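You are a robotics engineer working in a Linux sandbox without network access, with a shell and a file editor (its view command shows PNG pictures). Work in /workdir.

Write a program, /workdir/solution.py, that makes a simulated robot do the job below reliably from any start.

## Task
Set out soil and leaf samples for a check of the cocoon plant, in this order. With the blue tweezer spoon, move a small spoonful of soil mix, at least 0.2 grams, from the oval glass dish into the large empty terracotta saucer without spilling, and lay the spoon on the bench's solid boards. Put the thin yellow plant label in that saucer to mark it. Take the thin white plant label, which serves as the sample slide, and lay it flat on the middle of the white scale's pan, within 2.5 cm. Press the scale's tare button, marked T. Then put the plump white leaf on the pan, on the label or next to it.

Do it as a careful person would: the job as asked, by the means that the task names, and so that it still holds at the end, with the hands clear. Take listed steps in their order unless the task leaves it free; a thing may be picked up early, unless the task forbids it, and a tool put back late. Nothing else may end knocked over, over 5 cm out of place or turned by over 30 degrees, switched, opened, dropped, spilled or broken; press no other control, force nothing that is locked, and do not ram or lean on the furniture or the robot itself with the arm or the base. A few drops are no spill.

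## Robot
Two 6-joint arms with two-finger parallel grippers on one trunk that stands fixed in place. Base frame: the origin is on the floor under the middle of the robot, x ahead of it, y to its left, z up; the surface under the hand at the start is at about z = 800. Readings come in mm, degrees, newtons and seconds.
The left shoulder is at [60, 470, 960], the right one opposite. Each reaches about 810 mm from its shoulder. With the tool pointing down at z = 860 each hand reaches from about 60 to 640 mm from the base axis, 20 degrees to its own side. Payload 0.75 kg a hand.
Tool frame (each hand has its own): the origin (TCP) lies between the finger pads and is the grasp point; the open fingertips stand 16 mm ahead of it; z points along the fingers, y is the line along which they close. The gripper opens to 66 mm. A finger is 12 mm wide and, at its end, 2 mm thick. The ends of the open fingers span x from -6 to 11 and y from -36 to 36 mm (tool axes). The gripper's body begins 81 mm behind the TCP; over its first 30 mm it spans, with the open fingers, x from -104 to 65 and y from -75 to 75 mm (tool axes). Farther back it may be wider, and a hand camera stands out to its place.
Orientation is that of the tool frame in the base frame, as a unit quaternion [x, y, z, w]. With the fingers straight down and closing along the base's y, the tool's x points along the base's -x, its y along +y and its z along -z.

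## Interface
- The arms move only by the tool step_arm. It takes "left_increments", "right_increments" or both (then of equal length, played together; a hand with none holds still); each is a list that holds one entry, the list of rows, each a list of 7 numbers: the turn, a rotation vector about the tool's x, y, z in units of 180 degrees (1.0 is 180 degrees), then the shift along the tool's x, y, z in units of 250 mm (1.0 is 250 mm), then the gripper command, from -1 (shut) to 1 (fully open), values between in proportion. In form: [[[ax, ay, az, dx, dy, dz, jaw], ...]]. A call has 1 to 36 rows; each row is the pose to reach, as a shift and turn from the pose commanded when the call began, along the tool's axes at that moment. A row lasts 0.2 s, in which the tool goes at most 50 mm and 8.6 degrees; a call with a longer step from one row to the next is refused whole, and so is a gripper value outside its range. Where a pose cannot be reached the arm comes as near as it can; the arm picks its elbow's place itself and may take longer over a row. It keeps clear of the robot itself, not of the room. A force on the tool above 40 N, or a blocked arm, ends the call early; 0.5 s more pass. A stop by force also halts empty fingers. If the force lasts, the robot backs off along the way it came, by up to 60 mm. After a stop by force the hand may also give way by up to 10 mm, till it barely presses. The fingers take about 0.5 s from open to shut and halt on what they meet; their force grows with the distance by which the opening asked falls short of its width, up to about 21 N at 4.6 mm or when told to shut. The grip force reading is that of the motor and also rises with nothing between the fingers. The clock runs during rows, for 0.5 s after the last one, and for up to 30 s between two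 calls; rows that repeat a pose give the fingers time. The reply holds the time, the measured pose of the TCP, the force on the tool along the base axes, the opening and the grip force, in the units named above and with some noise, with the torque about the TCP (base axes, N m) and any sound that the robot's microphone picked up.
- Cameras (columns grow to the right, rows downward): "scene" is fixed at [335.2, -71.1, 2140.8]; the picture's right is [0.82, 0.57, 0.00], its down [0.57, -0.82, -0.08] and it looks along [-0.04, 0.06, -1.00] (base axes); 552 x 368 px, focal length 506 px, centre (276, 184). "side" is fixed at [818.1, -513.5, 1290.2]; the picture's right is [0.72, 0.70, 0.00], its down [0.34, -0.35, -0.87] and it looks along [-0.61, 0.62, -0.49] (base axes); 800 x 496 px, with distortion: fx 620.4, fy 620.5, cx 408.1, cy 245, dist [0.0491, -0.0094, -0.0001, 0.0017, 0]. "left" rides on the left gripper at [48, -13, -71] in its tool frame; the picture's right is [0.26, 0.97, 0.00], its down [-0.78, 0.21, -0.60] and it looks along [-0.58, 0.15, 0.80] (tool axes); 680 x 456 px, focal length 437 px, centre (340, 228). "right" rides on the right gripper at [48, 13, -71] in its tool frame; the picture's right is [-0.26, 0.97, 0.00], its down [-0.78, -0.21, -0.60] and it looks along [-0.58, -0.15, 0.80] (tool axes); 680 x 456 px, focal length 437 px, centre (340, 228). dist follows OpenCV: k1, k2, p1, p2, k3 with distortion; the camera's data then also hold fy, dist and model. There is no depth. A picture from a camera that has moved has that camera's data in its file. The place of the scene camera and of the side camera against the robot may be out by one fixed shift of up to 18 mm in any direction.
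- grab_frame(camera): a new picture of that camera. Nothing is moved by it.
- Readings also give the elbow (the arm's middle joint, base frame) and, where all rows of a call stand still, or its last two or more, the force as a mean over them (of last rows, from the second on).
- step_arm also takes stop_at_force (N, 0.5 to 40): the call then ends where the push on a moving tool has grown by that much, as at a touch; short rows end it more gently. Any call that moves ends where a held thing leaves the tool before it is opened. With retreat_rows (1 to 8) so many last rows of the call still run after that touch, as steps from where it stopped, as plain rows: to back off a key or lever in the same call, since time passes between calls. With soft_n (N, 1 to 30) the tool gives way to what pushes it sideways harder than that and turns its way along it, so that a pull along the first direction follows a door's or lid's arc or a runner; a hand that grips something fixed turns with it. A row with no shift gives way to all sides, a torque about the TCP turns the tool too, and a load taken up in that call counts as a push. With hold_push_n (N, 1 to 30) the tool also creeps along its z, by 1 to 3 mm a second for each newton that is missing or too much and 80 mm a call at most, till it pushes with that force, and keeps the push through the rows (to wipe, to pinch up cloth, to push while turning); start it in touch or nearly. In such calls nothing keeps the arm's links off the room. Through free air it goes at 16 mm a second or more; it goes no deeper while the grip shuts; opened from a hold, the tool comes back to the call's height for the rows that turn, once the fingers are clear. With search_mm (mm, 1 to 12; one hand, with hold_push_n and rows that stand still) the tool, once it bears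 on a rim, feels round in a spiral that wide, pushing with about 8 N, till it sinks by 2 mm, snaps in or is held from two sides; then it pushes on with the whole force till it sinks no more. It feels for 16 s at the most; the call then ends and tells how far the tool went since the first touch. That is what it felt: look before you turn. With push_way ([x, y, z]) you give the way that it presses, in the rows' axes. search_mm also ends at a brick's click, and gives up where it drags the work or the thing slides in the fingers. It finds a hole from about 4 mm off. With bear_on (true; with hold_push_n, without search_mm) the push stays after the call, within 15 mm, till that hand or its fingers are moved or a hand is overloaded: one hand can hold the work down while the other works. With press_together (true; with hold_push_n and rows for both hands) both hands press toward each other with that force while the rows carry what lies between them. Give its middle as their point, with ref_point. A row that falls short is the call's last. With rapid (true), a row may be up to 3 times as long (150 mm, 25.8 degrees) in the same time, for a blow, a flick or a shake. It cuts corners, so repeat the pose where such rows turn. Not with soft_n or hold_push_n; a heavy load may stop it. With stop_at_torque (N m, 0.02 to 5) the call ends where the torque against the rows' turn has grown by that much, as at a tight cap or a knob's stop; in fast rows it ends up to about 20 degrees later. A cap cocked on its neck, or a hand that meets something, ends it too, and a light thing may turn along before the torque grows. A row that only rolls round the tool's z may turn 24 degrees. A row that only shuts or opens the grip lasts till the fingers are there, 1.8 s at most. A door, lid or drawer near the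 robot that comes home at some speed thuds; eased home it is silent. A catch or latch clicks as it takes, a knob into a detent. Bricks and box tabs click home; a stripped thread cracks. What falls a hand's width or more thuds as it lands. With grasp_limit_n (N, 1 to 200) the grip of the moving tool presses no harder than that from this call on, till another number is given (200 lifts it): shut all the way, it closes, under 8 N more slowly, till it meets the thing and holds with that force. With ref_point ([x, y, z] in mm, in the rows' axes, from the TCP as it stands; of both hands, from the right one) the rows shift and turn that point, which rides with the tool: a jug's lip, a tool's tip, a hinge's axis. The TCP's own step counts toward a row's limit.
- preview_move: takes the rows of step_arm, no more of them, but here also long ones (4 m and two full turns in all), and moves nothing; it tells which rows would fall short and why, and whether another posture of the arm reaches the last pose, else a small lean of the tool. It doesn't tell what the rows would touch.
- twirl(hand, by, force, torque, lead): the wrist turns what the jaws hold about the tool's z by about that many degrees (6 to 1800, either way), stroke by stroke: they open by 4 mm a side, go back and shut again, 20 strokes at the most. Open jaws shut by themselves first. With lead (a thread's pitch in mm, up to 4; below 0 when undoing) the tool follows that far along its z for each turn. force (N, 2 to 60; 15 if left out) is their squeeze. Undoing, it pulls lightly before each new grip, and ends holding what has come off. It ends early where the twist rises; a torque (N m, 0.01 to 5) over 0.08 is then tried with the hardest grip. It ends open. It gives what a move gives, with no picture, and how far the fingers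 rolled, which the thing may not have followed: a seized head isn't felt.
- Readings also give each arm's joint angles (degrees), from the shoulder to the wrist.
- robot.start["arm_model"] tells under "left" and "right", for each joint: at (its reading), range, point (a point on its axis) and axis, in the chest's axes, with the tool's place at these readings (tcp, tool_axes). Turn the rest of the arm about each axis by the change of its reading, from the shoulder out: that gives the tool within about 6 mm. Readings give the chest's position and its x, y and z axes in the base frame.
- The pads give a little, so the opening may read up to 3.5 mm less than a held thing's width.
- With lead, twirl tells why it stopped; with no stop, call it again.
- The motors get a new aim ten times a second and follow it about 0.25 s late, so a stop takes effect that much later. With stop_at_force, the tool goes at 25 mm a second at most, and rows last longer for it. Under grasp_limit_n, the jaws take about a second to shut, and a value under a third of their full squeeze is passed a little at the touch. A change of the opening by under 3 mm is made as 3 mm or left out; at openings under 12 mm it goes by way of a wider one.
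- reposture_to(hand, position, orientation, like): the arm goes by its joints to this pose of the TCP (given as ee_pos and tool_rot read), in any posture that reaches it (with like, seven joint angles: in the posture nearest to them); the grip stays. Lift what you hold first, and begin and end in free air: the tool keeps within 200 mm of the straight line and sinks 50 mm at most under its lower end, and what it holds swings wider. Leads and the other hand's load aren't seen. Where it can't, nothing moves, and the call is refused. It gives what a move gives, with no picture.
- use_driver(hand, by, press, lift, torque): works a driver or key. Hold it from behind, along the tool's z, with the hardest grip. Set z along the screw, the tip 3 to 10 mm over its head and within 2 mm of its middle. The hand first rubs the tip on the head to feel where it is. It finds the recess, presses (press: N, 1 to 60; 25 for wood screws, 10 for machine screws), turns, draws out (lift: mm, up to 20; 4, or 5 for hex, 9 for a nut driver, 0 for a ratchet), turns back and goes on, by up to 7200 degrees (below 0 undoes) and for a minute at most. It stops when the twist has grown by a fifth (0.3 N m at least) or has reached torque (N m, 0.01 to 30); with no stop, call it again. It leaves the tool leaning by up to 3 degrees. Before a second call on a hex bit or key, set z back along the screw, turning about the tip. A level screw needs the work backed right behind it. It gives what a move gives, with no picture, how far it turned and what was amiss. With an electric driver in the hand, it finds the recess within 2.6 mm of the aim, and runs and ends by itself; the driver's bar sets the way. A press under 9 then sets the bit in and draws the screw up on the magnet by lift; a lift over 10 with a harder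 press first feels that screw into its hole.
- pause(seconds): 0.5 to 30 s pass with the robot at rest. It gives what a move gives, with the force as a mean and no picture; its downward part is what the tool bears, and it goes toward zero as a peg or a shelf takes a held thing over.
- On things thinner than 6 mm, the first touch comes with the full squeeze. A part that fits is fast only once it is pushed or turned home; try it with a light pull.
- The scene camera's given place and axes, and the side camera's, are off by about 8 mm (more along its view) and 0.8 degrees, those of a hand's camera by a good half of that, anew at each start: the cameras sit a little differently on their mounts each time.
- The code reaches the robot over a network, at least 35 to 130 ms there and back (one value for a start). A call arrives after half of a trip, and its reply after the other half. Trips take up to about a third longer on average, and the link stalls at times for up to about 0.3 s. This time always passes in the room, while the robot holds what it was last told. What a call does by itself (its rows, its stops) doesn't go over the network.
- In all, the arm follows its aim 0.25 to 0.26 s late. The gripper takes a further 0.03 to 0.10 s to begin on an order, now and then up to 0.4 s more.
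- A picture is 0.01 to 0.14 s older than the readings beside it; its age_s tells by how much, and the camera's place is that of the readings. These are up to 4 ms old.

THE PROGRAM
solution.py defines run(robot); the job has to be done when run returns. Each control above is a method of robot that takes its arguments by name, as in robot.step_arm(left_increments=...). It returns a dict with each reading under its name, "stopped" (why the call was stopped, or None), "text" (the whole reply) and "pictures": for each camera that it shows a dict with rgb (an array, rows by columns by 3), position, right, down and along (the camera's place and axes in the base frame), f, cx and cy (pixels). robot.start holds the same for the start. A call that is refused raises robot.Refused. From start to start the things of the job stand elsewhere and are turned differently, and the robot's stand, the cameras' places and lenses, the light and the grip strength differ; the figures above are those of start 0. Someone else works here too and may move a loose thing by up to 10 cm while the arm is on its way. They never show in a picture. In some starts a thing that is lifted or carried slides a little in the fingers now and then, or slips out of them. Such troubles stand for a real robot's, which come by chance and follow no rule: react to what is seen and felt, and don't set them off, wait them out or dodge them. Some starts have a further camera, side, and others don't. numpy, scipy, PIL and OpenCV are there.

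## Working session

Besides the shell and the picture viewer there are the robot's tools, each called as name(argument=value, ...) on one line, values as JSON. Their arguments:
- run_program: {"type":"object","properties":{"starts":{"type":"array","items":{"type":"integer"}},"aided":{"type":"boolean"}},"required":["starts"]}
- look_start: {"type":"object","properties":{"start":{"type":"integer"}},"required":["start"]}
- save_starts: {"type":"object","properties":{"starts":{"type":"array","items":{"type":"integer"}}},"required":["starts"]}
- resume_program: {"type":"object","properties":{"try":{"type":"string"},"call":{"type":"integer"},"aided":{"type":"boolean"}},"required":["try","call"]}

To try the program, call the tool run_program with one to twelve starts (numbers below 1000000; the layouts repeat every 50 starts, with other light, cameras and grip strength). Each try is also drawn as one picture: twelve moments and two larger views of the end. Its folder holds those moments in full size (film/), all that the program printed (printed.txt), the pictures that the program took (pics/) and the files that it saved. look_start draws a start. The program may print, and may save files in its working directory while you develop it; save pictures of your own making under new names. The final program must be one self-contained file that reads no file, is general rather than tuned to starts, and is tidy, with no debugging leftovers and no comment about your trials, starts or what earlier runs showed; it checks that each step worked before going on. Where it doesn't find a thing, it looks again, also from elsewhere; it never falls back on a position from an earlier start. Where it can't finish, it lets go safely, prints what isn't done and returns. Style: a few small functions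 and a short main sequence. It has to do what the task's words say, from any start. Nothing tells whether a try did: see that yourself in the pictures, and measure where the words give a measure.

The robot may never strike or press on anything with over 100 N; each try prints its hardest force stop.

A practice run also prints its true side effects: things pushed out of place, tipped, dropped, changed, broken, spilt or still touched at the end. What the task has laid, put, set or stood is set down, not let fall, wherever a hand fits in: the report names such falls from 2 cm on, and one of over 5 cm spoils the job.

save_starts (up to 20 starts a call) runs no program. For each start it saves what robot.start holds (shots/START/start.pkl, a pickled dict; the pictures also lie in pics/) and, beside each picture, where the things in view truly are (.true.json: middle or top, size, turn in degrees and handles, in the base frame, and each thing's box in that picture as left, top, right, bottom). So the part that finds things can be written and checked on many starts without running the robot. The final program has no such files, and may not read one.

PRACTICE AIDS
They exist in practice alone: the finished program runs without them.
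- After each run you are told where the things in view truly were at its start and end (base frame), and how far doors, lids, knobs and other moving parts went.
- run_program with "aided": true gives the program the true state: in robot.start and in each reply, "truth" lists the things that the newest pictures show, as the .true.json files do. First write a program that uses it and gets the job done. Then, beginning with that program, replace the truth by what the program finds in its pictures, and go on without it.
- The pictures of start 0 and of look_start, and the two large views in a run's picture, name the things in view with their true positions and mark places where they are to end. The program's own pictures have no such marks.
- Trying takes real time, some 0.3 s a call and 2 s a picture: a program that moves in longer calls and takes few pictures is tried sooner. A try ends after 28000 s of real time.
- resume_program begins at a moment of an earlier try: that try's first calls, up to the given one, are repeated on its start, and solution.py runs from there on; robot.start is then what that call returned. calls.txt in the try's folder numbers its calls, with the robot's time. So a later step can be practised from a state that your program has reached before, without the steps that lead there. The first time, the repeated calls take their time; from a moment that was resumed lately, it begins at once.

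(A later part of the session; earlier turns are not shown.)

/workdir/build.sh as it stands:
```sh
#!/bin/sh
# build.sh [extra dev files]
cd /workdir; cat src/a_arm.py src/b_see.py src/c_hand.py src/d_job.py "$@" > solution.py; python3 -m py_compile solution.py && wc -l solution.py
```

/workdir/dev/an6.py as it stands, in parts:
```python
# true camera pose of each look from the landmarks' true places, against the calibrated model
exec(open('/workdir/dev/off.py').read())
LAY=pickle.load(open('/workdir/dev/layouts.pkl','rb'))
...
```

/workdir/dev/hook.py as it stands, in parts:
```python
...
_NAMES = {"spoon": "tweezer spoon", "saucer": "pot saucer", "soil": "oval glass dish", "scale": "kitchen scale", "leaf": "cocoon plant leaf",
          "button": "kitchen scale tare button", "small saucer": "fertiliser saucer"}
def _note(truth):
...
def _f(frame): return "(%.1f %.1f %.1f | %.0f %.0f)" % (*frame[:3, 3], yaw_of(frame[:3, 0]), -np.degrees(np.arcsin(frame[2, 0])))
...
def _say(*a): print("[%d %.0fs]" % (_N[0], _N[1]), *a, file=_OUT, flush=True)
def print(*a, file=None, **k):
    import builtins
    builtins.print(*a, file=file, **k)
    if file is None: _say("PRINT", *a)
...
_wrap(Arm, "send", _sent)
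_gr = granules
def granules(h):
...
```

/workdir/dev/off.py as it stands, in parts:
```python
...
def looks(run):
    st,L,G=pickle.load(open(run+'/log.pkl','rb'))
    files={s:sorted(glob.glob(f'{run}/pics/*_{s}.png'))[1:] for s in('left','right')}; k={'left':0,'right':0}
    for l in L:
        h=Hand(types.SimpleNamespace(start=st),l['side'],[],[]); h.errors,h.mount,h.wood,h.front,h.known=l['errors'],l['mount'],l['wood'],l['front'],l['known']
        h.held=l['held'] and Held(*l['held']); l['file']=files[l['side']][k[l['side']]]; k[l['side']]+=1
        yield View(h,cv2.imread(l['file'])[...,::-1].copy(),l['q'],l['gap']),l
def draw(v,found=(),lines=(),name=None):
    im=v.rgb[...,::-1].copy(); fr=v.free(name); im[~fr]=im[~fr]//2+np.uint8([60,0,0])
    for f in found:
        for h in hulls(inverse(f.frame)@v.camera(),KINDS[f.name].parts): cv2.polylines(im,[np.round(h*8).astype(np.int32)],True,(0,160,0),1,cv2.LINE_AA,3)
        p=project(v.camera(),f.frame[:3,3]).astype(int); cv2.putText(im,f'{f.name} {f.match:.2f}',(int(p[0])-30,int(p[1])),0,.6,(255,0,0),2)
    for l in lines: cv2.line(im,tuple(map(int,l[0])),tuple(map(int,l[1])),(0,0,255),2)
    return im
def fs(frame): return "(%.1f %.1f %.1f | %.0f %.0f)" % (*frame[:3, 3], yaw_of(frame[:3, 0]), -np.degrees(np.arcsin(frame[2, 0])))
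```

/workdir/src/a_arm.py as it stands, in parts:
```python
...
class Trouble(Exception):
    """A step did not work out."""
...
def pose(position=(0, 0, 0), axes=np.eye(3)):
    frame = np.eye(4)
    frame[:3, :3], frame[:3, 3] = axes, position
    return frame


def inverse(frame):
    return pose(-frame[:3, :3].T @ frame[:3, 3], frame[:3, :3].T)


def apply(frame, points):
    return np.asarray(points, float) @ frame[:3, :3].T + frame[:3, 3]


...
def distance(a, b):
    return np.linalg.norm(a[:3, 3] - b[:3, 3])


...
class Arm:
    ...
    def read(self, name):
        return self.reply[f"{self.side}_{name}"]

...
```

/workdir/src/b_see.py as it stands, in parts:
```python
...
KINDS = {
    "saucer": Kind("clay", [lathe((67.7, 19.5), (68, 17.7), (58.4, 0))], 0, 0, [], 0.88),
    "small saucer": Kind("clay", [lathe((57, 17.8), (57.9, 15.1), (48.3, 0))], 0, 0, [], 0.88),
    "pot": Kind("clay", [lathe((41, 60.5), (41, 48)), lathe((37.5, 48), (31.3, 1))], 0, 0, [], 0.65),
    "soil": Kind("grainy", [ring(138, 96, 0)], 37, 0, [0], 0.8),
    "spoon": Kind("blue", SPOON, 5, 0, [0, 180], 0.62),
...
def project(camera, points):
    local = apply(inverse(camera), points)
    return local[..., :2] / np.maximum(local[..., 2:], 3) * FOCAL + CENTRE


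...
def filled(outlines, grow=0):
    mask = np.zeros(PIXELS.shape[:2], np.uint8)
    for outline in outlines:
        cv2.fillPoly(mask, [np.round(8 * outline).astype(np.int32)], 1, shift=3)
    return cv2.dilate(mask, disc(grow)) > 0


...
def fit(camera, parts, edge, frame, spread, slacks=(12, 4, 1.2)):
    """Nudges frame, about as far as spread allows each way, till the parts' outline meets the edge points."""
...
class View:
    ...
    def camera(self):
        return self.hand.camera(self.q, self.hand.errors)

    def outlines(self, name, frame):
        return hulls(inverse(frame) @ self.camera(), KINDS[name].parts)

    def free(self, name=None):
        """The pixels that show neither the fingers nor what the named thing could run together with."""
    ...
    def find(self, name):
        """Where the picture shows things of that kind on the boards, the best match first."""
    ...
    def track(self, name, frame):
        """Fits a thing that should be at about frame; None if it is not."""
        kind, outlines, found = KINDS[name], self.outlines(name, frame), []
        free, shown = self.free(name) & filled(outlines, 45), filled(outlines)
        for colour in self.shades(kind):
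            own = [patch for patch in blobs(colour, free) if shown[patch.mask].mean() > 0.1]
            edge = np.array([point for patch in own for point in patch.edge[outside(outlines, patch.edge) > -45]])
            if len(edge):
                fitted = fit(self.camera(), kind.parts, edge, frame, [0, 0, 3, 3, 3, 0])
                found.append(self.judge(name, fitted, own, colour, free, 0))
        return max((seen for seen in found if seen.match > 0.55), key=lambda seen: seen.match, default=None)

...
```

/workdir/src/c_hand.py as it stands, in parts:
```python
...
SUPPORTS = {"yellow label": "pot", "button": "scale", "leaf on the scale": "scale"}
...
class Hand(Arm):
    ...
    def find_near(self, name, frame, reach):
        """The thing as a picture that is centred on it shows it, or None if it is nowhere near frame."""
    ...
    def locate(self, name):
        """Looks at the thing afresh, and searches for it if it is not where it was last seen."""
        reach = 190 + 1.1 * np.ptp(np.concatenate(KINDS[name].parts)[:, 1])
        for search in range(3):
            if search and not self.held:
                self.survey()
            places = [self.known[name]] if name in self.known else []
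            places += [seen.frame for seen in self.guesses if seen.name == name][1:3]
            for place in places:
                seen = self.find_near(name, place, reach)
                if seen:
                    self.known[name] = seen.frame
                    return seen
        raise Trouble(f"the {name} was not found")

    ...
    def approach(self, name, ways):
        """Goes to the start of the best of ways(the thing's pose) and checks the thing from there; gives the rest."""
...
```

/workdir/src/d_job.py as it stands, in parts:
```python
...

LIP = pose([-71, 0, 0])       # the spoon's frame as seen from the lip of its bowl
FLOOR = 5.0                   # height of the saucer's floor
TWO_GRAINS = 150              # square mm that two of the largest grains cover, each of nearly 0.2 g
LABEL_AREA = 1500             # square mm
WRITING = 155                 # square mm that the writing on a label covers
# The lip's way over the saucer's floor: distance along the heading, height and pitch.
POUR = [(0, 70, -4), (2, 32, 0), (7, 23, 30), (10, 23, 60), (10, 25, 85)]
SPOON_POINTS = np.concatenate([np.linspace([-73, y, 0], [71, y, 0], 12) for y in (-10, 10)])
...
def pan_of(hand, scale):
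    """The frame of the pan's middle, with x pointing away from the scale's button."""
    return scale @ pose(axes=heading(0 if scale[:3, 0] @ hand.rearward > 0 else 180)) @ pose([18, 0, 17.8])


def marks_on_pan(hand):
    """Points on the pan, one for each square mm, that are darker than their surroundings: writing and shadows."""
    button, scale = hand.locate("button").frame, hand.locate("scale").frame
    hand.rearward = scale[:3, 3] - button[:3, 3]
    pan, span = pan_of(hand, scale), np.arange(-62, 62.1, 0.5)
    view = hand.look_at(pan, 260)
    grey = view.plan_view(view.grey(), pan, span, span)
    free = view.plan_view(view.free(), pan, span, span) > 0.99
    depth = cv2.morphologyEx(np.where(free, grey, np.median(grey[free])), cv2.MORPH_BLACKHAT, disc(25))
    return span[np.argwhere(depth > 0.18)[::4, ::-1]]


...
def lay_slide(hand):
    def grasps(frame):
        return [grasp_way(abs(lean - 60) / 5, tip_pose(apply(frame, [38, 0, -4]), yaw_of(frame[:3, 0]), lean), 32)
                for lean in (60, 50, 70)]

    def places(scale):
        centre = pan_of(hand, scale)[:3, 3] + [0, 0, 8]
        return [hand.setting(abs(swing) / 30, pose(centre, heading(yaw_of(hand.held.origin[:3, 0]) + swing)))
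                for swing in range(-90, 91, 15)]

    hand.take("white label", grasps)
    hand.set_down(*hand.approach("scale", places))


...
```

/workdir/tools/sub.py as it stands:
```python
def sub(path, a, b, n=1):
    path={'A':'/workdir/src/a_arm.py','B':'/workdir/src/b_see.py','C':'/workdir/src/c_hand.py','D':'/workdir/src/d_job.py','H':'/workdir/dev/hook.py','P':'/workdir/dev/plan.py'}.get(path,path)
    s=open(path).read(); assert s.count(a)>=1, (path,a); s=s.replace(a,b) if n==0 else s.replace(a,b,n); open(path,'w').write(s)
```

```bash
cd /workdir && cat > /tmp/m1.py <<'E'
exec(open('/workdir/dev/off.py').read())
ims=[]
for k,(v,l) in enumerate(looks('/workdir/runs/036_start2380')):
    if l['n'] in (146,148):
        s=v.track('white label',l['known']['white label']); print(l['n'],fs(s.frame),s.match, np.round(v.camera()[:3,3]))
        im=draw(v,[s],name='white label')
        for e in s.edge: cv2.circle(im,tuple(map(int,e)),1,(0,0,255),-1)
        ims.append(im)
for k,(v,l) in enumerate(looks('/workdir/runs/036_start3472')):
    if l['side']=='left' and l['n']<=114:
        v.hand.front=214.2; v.hand.errors=[l for _,l in looks('/workdir/runs/036_start3472') if l['side']=='left'][-1]['errors']; 
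        ll=[l for _,l in looks('/workdir/runs/036_start3472') if l['side']=='left'][-1]; v.hand.wood,v.hand.mount=ll['wood'],ll['mount']
        KINDS['button']=KINDS['button']._replace(least=0.3)
        f=[s for s in v.find('button') if np.hypot(*(s.frame[:2,3]-[298,135]))<20]
        print(l['n'],np.round(project(v.camera(),[298,135,819])),[(fs(s.frame),round(s.match,2)) for s in f])
        if len(ims)<4 and 0<project(v.camera(),[298,135,819])[1]<300: ims.append(draw(v,f))
cv2.imwrite('/workdir/view/a.png',np.vstack([np.hstack(ims[:2]),np.hstack(ims[2:4])]))
E
python3 /tmp/m1.py
```

```text
146 (576.8 212.3 848.5 | 0 -76) 0.9558562912840342 [ 448.  252. 1006.]
148 (585.3 214.4 848.5 | -1 -76) 0.986050566695728 [469. 199. 917.]
95 [181. -35.] []
97 [154. 207.] []
99 [364. -31.] []
101 [  34. -379.] []
103 [107. 192.] []
105 [324. 297.] [('(299.1 135.2 800.0 | 76 -0)', np.float64(0.74))]
107 [-37. 117.] []
109 [  432. -1399.] []
111 [ -1156. -12531.] []
114 [ 377. -253.] []
```

View /workdir/view/a.png

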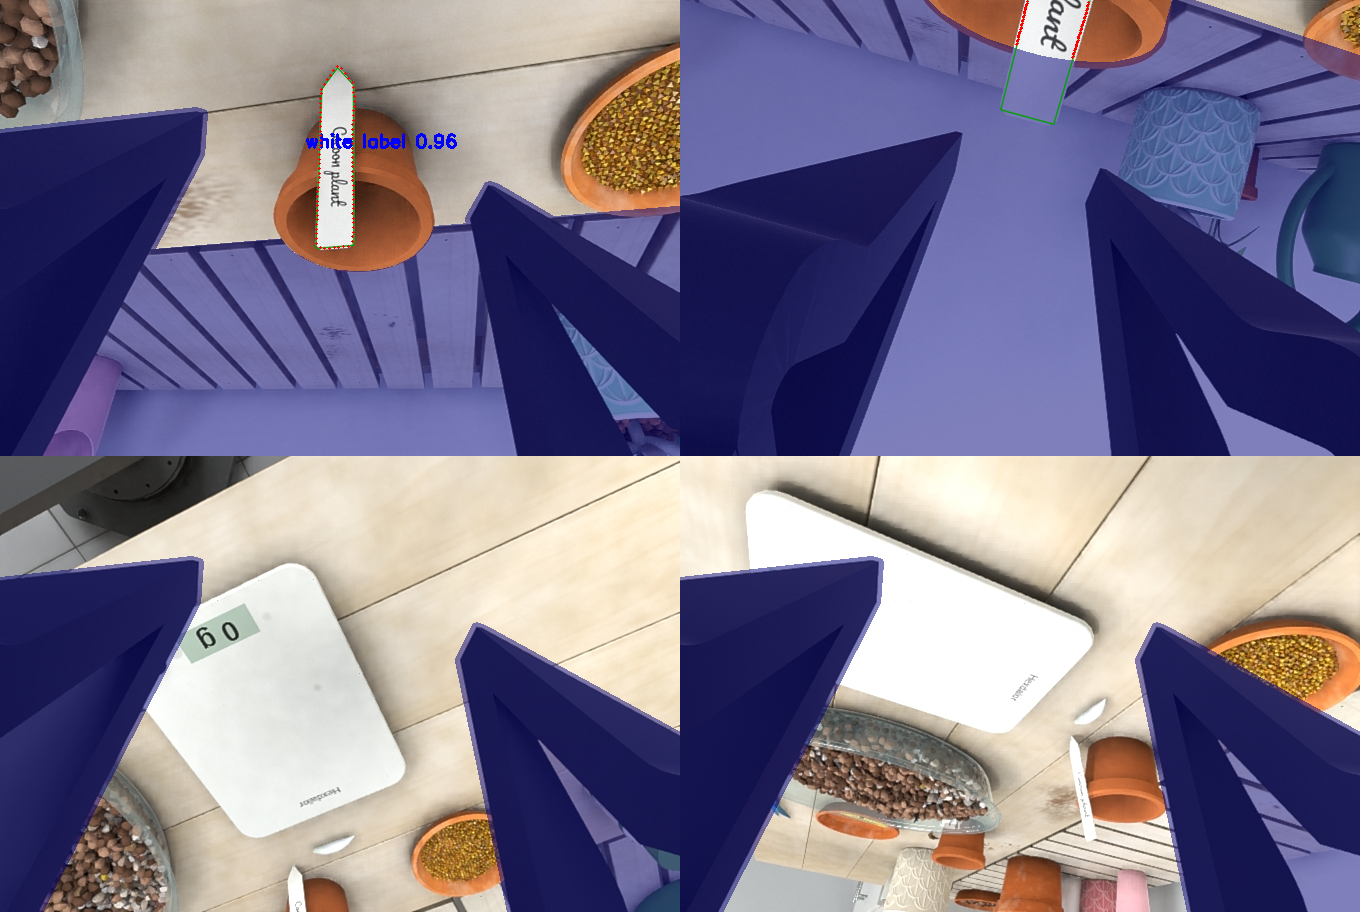

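```bash
cd /workdir && cat > /tmp/m4.py <<'E'
import glob,re,numpy as np
np.set_printoptions(precision=1,suppress=True,linewidth=200)
R={}
for d in sorted(glob.glob('/workdir/runs/03[0-6]_*')):
    try: T=open(d+'/dev.txt').read()
    except: continue
    for name in('white label','yellow label','spoon','leaf','button'):
        m=re.search(r'locate %s \(([-\d.]+) ([-\d.]+) .*?true \[([-\d.]+), ([-\d.]+).*\n.*way cost.*\n.*track %s \(([-\d.]+) ([-\d.]+).*\n(?:.*\n){0,2}?.*grip 0 -> ([\d.]+)'%(name,name),T)
        if m:
            v=np.array(m.groups(),float); R.setdefault(name,[]).append(np.r_[v[4:6]-v[:2],v[6]])
for n,r in R.items():
    r=np.array(r); print(n,len(r),'track-locate mean',r.mean(0),'sd',r.std(0),'min',r.min(0),'max',r.max(0))
r=np.array(R['white label']); print(np.sort(r[:,0])); print(r[np.argsort(r[:,0]),2])
E
python3 /tmp/m4.py
```

```text
white label 52 track-locate mean [ 1.6  0.6 15.7] sd [2.  0.5 0.3] min [-1.9 -0.6 13.5] max [ 8.5  2.1 16. ]
yellow label 53 track-locate mean [ 1.  -0.6 15.8] sd [0.9 0.4 0.1] min [-0.8 -1.6 15.6] max [ 3.4  0.1 16. ]
spoon 54 track-locate mean [-0.5 -0.2  6.8] sd [1.1 1.5 0.9] min [-3.9 -4.   0. ] max [1.3 3.  7.2]
leaf 50 track-locate mean [-0.  -0.2 10.6] sd [1.1 1.3 0.5] min [-2.9 -3.1  8.9] max [ 2.2  2.7 11.3]
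button 51 track-locate mean [-0.3  0.1  0. ] sd [0.2 0.3 0. ] min [-0.9 -0.4  0. ] max [0.1 0.7 0. ]
[-1.9 -1.9 -1.5 -1.5 -1.2 -0.4 -0.4  0.1  0.2  0.3  0.4  0.5  0.5  0.6  0.8  0.8  0.8  0.9  0.9  0.9  1.   1.1  1.1  1.1  1.1  1.3  1.3  1.3  1.3  1.4  1.6  1.6  1.7  1.8  1.9  2.2  2.2  2.2  2.4
  2.5  2.9  3.2  3.3  3.4  3.7  3.7  4.1  4.4  4.9  5.2  5.5  8.5]
[15.5 15.8 15.8 15.6 15.6 15.6 15.8 15.7 15.7 15.6 15.5 15.7 15.5 16.  15.8 15.9 15.8 15.7 15.8 15.9 15.6 15.9 15.6 15.6 15.9 15.7 15.7 15.8 15.6 15.8 15.8 15.7 15.7 15.8 15.7 15.8 15.7 15.8 15.6
 15.6 15.7 15.6 15.8 15.6 15.7 15.8 15.9 15.6 15.6 15.8 15.7 13.5]
```

```bash
cd /workdir && cat > /tmp/m5.py <<'E'
exec(open('/workdir/dev/off.py').read())
KINDS['button']=KINDS['button']._replace(least=0.3)
for run in sorted(glob.glob('/workdir/runs/03[56]_*')):
    s=''
    for v,l in looks(run):
        if l['side']=='left' and l['front'] and 'marks_on_pan' in l['by'] and 'survey' not in l['by'] and len(s)<110:
            b=l['truth']['kitchen scale tare button']['centre']; on=filled(v.outlines('scale',l['known']['scale']))
            f=v.find('button'); good=[x for x in f if np.hypot(*(x.frame[:2,3]-b[:2]))<20]; bad=[x for x in f if np.hypot(*(x.frame[:2,3]-b[:2]))>=20]
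            badon=[x for x in bad if on[tuple(np.clip(x.edge.mean(0),0,[679,455]).astype(int)[::-1])]] 
            s+=' | h%3d %.2f bad %.2f/%.2f'%(v.camera()[2,3]-800,good[0].match if good else 0,bad[0].match if bad else 0,badon[0].match if badon else 0)
    print(run.split('_start')[1],s,flush=True)
E
python3 /tmp/m5.py 2>&1 | grep -v Warn
```

```text
2001  | h252 0.00 bad 0.35/0.00 | h252 0.00 bad 0.40/0.00 | h253 0.53 bad 0.45/0.00 | h252 0.00 bad 0.45/0.00
2056  | h249 0.83 bad 0.00/0.00 | h252 0.96 bad 0.00/0.00 | h253 0.82 bad 0.00/0.00 | h252 0.82 bad 0.00/0.00
2107  | h251 0.38 bad 0.59/0.00 | h254 0.00 bad 0.32/0.00 | h253 0.00 bad 0.40/0.00 | h252 0.00 bad 0.31/0.00
2163 
2216  | h251 0.39 bad 0.37/0.00 | h251 0.60 bad 0.36/0.00 | h250 0.50 bad 0.36/0.00 | h253 0.41 bad 0.36/0.00
2274  | h253 0.00 bad 0.54/0.00 | h251 0.00 bad 0.45/0.00 | h252 0.00 bad 0.60/0.00 | h250 0.00 bad 0.40/0.00
2325  | h252 0.00 bad 0.63/0.00 | h252 0.00 bad 0.44/0.00 | h251 0.00 bad 0.55/0.00 | h254 0.00 bad 0.53/0.00
2380  | h253 0.00 bad 0.67/0.00 | h253 0.00 bad 0.48/0.00 | h254 0.00 bad 0.53/0.00 | h255 0.00 bad 0.61/0.00
2433  | h252 0.00 bad 0.50/0.00 | h253 0.00 bad 0.58/0.00 | h253 0.00 bad 0.73/0.00 | h252 0.00 bad 0.76/0.00
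2486  | h251 0.00 bad 0.53/0.00 | h251 0.00 bad 0.45/0.00 | h253 0.00 bad 0.42/0.00 | h252 0.00 bad 0.39/0.00
2537  | h249 0.00 bad 0.59/0.00 | h254 0.00 bad 0.70/0.00 | h252 0.00 bad 0.64/0.00 | h253 0.00 bad 0.58/0.00
2590  | h251 0.42 bad 0.51/0.00 | h254 0.41 bad 0.44/0.00 | h252 0.00 bad 0.41/0.00 | h253 0.00 bad 0.44/0.00
2163  | h253 0.00 bad 0.47/0.00 | h251 0.51 bad 0.49/0.00 | h253 0.51 bad 0.46/0.00 | h253 0.41 bad 0.41/0.00
2380  | h252 0.00 bad 0.51/0.00 | h253 0.00 bad 0.63/0.00 | h252 0.00 bad 0.49/0.00 | h252 0.00 bad 0.53/0.00
3004  | h251 0.00 bad 0.56/0.00 | h252 0.00 bad 0.58/0.00 | h253 0.00 bad 0.63/0.00 | h253 0.00 bad 0.67/0.00
3060  | h252 0.00 bad 0.36/0.00 | h253 0.00 bad 0.53/0.00 | h253 0.44 bad 0.42/0.00 | h253 0.00 bad 0.31/0.00
3111  | h252 0.00 bad 0.42/0.00 | h252 0.00 bad 0.00/0.00 | h252 0.00 bad 0.53/0.00 | h254 0.00 bad 0.42/0.00
3162  | h251 0.00 bad 0.73/0.00 | h254 0.00 bad 0.66/0.00 | h252 0.00 bad 0.70/0.00 | h251 0.00 bad 0.79/0.00
3214  | h253 0.00 bad 0.39/0.00 | h252 0.48 bad 0.42/0.00 | h253 0.40 bad 0.38/0.00 | h252 0.00 bad 0.60/0.00
3265  | h251 0.82 bad 0.51/0.00 | h251 0.82 bad 0.40/0.00 | h251 0.83 bad 0.40/0.00 | h253 0.81 bad 0.43/0.00
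3318  | h251 0.00 bad 0.59/0.00 | h252 0.00 bad 0.55/0.00 | h253 0.00 bad 0.50/0.00 | h253 0.00 bad 0.43/0.00
3369  | h251 0.00 bad 0.45/0.00 | h253 0.00 bad 0.55/0.00 | h252 0.00 bad 0.66/0.00 | h254 0.00 bad 0.63/0.00
3421  | h254 0.00 bad 0.56/0.00 | h249 0.00 bad 0.49/0.00 | h253 0.00 bad 0.00/0.00 | h252 0.00 bad 0.00/0.00
3472  | h251 0.83 bad 0.00/0.00 | h251 0.98 bad 0.00/0.00 | h252 0.83 bad 0.00/0.00 | h250 0.97 bad 0.00/0.00
```

```bash
cd /workdir && cat > /tmp/e2.py <<'E'
exec(open('/workdir/tools/sub.py').read())
sub('D','''def marks_on_pan(hand):
    """Points on the pan, one for each square mm, that are darker than their surroundings: writing and shadows."""
    button, scale = hand.locate("button").frame, hand.locate("scale").frame
    hand.rearward = scale[:3, 3] - button[:3, 3]
    pan, span = pan_of(hand, scale), np.arange(-62, 62.1, 0.5)
''','''def locate_scale(hand):
    """Looks at the scale, and for its button at both corners where that can be, the nearer one first."""
    scale = hand.locate("scale").frame
    for corner in sorted((scale @ pose(side * BUTTON) for side in (1, -1)), key=lambda corner: corner[0, 3]):
        seen = hand.find_near("button", corner, 210)
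        if seen and distance(seen.frame, corner) < 15:
            hand.known["button"], hand.rearward = seen.frame, scale[:3, 3] - corner[:3, 3]
            return scale
    raise Trouble("the scale's button was not found")


def marks_on_pan(hand):
    """Points on the pan, one for each square mm, that are darker than their surroundings: writing and shadows."""
    pan, span = pan_of(hand, locate_scale(hand)), np.arange(-62, 62.1, 0.5)
''')
sub('D','''    hand.locate("button")
    tool, = hand.approach("button", presses)''','''    locate_scale(hand)
    tool, = hand.approach("button", presses)''')
sub('D','''LIP = pose([-71, 0, 0])       # the spoon's frame as seen from the lip of its bowl
FLOOR = 5.0                   # height of the saucer's floor
TWO_GRAINS = 150              # square mm that two of the largest grains cover, each of nearly 0.2 g
LABEL_AREA = 1500             # square mm
WRITING = 155                 # square mm that the writing on a label covers
''','''LIP = pose([-71, 0, 0])             # the spoon's frame as seen from the lip of its bowl
BUTTON = np.array([-86, -55, 0])    # the tare button as seen from the middle of the scale
FLOOR = 5.0                         # height of the saucer's floor
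TWO_GRAINS = 150                    # square mm that two of the largest grains cover, each of nearly 0.2 g
LABEL_AREA = 1500                   # square mm
WRITING = 155                       # square mm that the writing on a label covers
''')
sub('B','''        """Fits a thing that should be at about frame; None if it is not."""
        kind, outlines, found = KINDS[name], self.outlines(name, frame), []
''','''        """Fits a thing that should be at about frame, an upright one only sideways; None if it is not there."""
        kind, outlines, found = KINDS[name], self.outlines(name, frame), []
''')
sub('B','''frame, [0, 0, 3, 3, 3, 0])''','''frame, [0, 0, 3, 0 if kind.pitch else 3, 3, 0])''')
sub('C','''            places = [self.known[name]] if name in self.known else []
''','''            places = [self.known[key] for key in (name, SUPPORTS.get(name)) if key in self.known]
''')
sub('H','''_gr = granules''','''_ls = locate_scale
def locate_scale(h):
    o = _ls(h); _say("  button", _f(h.known["button"]), np.round(apply(inverse(o), h.known["button"][:3, 3]), 1)); return o
_gr = granules''')
E
python3 /tmp/e2.py && ./build.sh dev/hook.py && cat > /tmp/m6.py <<'E'
exec(open('/workdir/dev/off.py').read())
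for run in sorted(glob.glob('/workdir/runs/036_*')):
    for v,l in looks(run):
        if 'lay_slide' in l['by'] and l['by'][-2]=='approach' and not l['held']:
            s=v.track('white label',l['known']['white label']); print(run[-4:],fs(l['known']['white label']),fs(s.frame),round(s.match,2), np.round(apply(inverse(l['known']['scale']),l['known']['button'][:3,3]),1))
E
python3 /tmp/m6.py
```

```text
1336 solution.py
2163 (573.1 168.2 848.5 | 1 -76) (573.1 168.9 848.5 | -6 -76) 0.99 [85. 56.  0.]
2380 (576.8 212.3 848.5 | 0 -76) (576.8 213.9 848.5 | -4 -76) 0.98 [85.1 55.6  0. ]
3004 (575.8 219.7 848.5 | 1 -76) (575.8 219.5 848.5 | -2 -76) 0.99 [85.9 56.   0. ]
3060 (569.2 170.9 848.5 | 1 -76) (569.2 171.2 848.5 | -1 -76) 0.98 [86.1 54.8  0. ]
3111 (582.5 168.8 848.5 | 1 -76) (582.5 169.4 848.5 | -3 -76) 0.99 [85.5 55.2  0. ]
3162 (572.5 217.9 848.5 | 1 -76) (572.5 217.7 848.5 | -1 -76) 0.99 [86.1 56.6  0. ]
3214 (581.7 168.9 848.5 | 1 -76) (581.7 168.1 848.5 | -1 -76) 0.99 [85.3 55.9  0. ]
3265 (575.1 116.2 848.5 | 1 -76) (575.1 117.2 848.5 | -9 -76) 0.98 [85.6 56.1  0. ]
3318 (622.6 172.1 848.5 | 1 -76) (622.6 172.1 848.5 | -1 -76) 0.99 [86.2 54.9  0. ]
3369 (633.9 170.7 848.5 | 1 -76) (633.9 171.6 848.5 | -3 -76) 0.99 [85.7 54.5  0. ]
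3421 (630.5 170.3 848.5 | 1 -76) (630.5 171.0 848.5 | -7 -76) 0.99 [85.2 55.7  0. ]
3472 (571.7 119.1 848.5 | 1 -76) (571.7 120.2 848.5 | -2 -76) 0.99 [85.6 54.7  0. ]
```

```bash
cd /workdir && python3 - <<'E'
exec(open('/workdir/tools/sub.py').read())
sub('B','''                fitted = fit(self.camera(), kind.parts, edge, frame, [0, 0, 3, 0 if kind.pitch else 3, 3, 0])
''','''                fitted = fit(self.camera(), kind.parts, edge, frame, spread)
''')
sub('B','''        free, shown = self.free(name) & filled(outlines, 45), filled(outlines)
''','''        free, shown = self.free(name) & filled(outlines, 45), filled(outlines)
        spread = [0, 0, 0, 0, 3, 0] if kind.pitch else [0, 0, 3, 3, 3, 0]
''')
E
./build.sh dev/hook.py; python3 /tmp/m6.py; awk 'length>120' src/*.py
```

```text
1337 solution.py
2163 (573.1 168.2 848.5 | 1 -76) (573.1 167.9 848.5 | 1 -76) 0.99 [85. 56.  0.]
2380 (576.8 212.3 848.5 | 0 -76) (576.8 213.3 848.5 | 0 -76) 0.98 [85.1 55.6  0. ]
3004 (575.8 219.7 848.5 | 1 -76) (575.8 219.2 848.5 | 1 -76) 0.99 [85.9 56.   0. ]
3060 (569.2 170.9 848.5 | 1 -76) (569.2 171.0 848.5 | 1 -76) 0.98 [86.1 54.8  0. ]
3111 (582.5 168.8 848.5 | 1 -76) (582.5 168.9 848.5 | 1 -76) 0.99 [85.5 55.2  0. ]
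3162 (572.5 217.9 848.5 | 1 -76) (572.5 217.5 848.5 | 1 -76) 0.98 [86.1 56.6  0. ]
3214 (581.7 168.9 848.5 | 1 -76) (581.7 167.9 848.5 | 1 -76) 0.99 [85.3 55.9  0. ]
3265 (575.1 116.2 848.5 | 1 -76) (575.1 115.7 848.5 | 1 -76) 0.99 [85.6 56.1  0. ]
3318 (622.6 172.1 848.5 | 1 -76) (622.6 171.7 848.5 | 1 -76) 0.98 [86.2 54.9  0. ]
3369 (633.9 170.7 848.5 | 1 -76) (633.9 171.1 848.5 | 1 -76) 0.99 [85.7 54.5  0. ]
3421 (630.5 170.3 848.5 | 1 -76) (630.5 169.9 848.5 | 1 -76) 0.98 [85.2 55.7  0. ]
3472 (571.7 119.1 848.5 | 1 -76) (571.7 119.8 848.5 | 1 -76) 0.98 [85.6 54.7  0. ]
```

```bash
cd /workdir && grep -h -E "(locate|track) soil" runs/03[56]_*/dev.txt | sed -E 's/\[[0-9]+ [0-9]+s\] +//; s/ 837.0//; s/, 826.0//; s/ t0//; s/ -0\)/)/' | paste - - | cut -c1-170 | head -40
```

```text
locate soil (401.1 -7.8 | -179) m0.94 true [410.0, -5.0] y0.0	track soil (402.0 -5.0 | 176) m0.99 d2.9 true [410.0, -5.0] y0.0
locate soil (402.1 -53.4 | -180) m0.96 true [410.0, -55.0] y0.0	track soil (402.6 -53.9 | 174) m0.95 d0.6 true [410.0, -55.0] y0.0
locate soil (410.0 -7.2 | -179) m0.95 true [410.0, -5.0] y0.0	track soil (410.8 -2.3 | 169) m0.94 d5.0 true [410.0, -5.0] y0.0
locate soil (408.6 -6.6 | 179) m0.95 true [410.0, -5.0] y0.0	locate soil (394.5 -7.0 | -169) m0.94 true [410.0, -5.0] y0.0
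locate soil (408.5 -7.2 | 179) m0.92 true [410.0, -5.0] y0.0	locate soil (399.6 -9.3 | -170) m0.94 true [410.0, -5.0] y0.0
locate soil (408.4 -7.4 | 179) m0.92 true [410.0, -5.0] y0.0	locate soil (408.6 -6.9 | 179) m0.92 true [410.0, -5.0] y0.0
locate soil (455.0 -57.7 | -179) m0.96 true [460.0, -55.0] y0.0	track soil (456.0 -53.5 | 172) m0.93 d4.3 true [460.0, -55.0] y0.0
locate soil (449.3 -9.1 | -179) m0.96 true [460.0, -5.0] y0.0	track soil (448.1 -3.6 | 169) m0.94 d5.6 true [460.0, -5.0] y0.0
locate soil (500.4 48.7 | -180) m0.95 true [499.0, 52.0] y180.0	track soil (504.4 51.7 | 176) m0.83 d5.0 true [499.0, 52.0] y180.0
locate soil (408.1 42.8 | 179) m0.94 true [410.0, 45.0] y0.0	track soil (403.0 43.3 | 177) m0.88 d5.1 true [410.0, 45.0] y0.0
locate soil (364.0 51.0 | -173) m0.89 true [365.0, 57.0] y6.0	track soil (363.5 47.4 | 171) m0.93 d3.7 true [365.0, 57.0] y6.0
locate soil (403.8 -9.0 | -178) m0.93 true [410.0, -5.0] y0.0	track soil (402.6 -3.2 | 169) m0.95 d5.8 true [410.0, -5.0] y0.0
locate soil (454.6 42.9 | -179) m0.97 true [460.0, 45.0] y0.0	track soil (453.4 45.7 | 173) m0.86 d3.1 true [460.0, 45.0] y0.0
locate soil (403.3 -5.7 | -180) m0.94 true [410.0, -5.0] y0.0	track soil (399.4 3.8 | 161) m0.95 d10.2 true [410.0, -5.0] y0.0
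locate soil (406.5 -8.0 | -180) m0.95 true [410.0, -5.0] y0.0	track soil (407.5 -2.4 | 169) m0.96 d5.6 true [410.0, -5.0] y0.0
locate soil (407.8 42.9 | 179) m0.95 true [410.0, 45.0] y0.0	track soil (407.0 48.8 | 169) m0.94 d6.0 true [410.0, 45.0] y0.0
locate soil (400.3 38.9 | -178) m0.92 true [410.0, 45.0] y0.0	track soil (399.4 45.2 | 177) m0.94 d6.3 true [410.0, 45.0] y0.0
locate soil (410.1 -9.3 | -178) m0.95 true [410.0, -5.0] y0.0	track soil (410.4 -6.4 | 172) m0.94 d3.0 true [410.0, -5.0] y0.0
locate soil (407.1 -7.2 | -179) m0.94 true [410.0, -5.0] y0.0	track soil (404.2 2.5 | 161) m0.95 d10.1 true [410.0, -5.0] y0.0
locate soil (407.3 41.2 | 179) m0.91 true [410.0, 45.0] y0.0	track soil (407.9 48.9 | 167) m0.93 d7.8 true [410.0, 45.0] y0.0
locate soil (401.1 -9.9 | -179) m0.96 true [410.0, -5.0] y0.0	track soil (399.5 -5.6 | 167) m0.95 d4.6 true [410.0, -5.0] y0.0
locate soil (407.3 -55.6 | 178) m0.97 true [410.0, -55.0] y0.0	track soil (404.9 -52.3 | 170) m0.95 d4.1 true [410.0, -55.0] y0.0
locate soil (413.9 12.3 | -174) m0.93 true [422.0, 16.0] y5.0	track soil (416.5 12.2 | -179) m0.96 d2.5 true [422.0, 16.0] y5.0
locate soil (404.3 5.8 | 179) m0.94 true [419.0, 6.0] y-3.0	track soil (404.0 9.8 | 174) m0.93 d4.0 true [419.0, 6.0] y-3.0
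locate soil (495.7 -3.7 | -177) m0.96 true [495.0, 0.0] y1.0	track soil (496.7 -1.9 | 175) m0.93 d2.1 true [495.0, 0.0] y1.0
locate soil (393.2 -50.5 | 180) m0.97 true [402.0, -52.0] y179.0	track soil (401.8 -31.9 | 158) m0.94 d20.5 true [402.0, -52.0] y179.0
```

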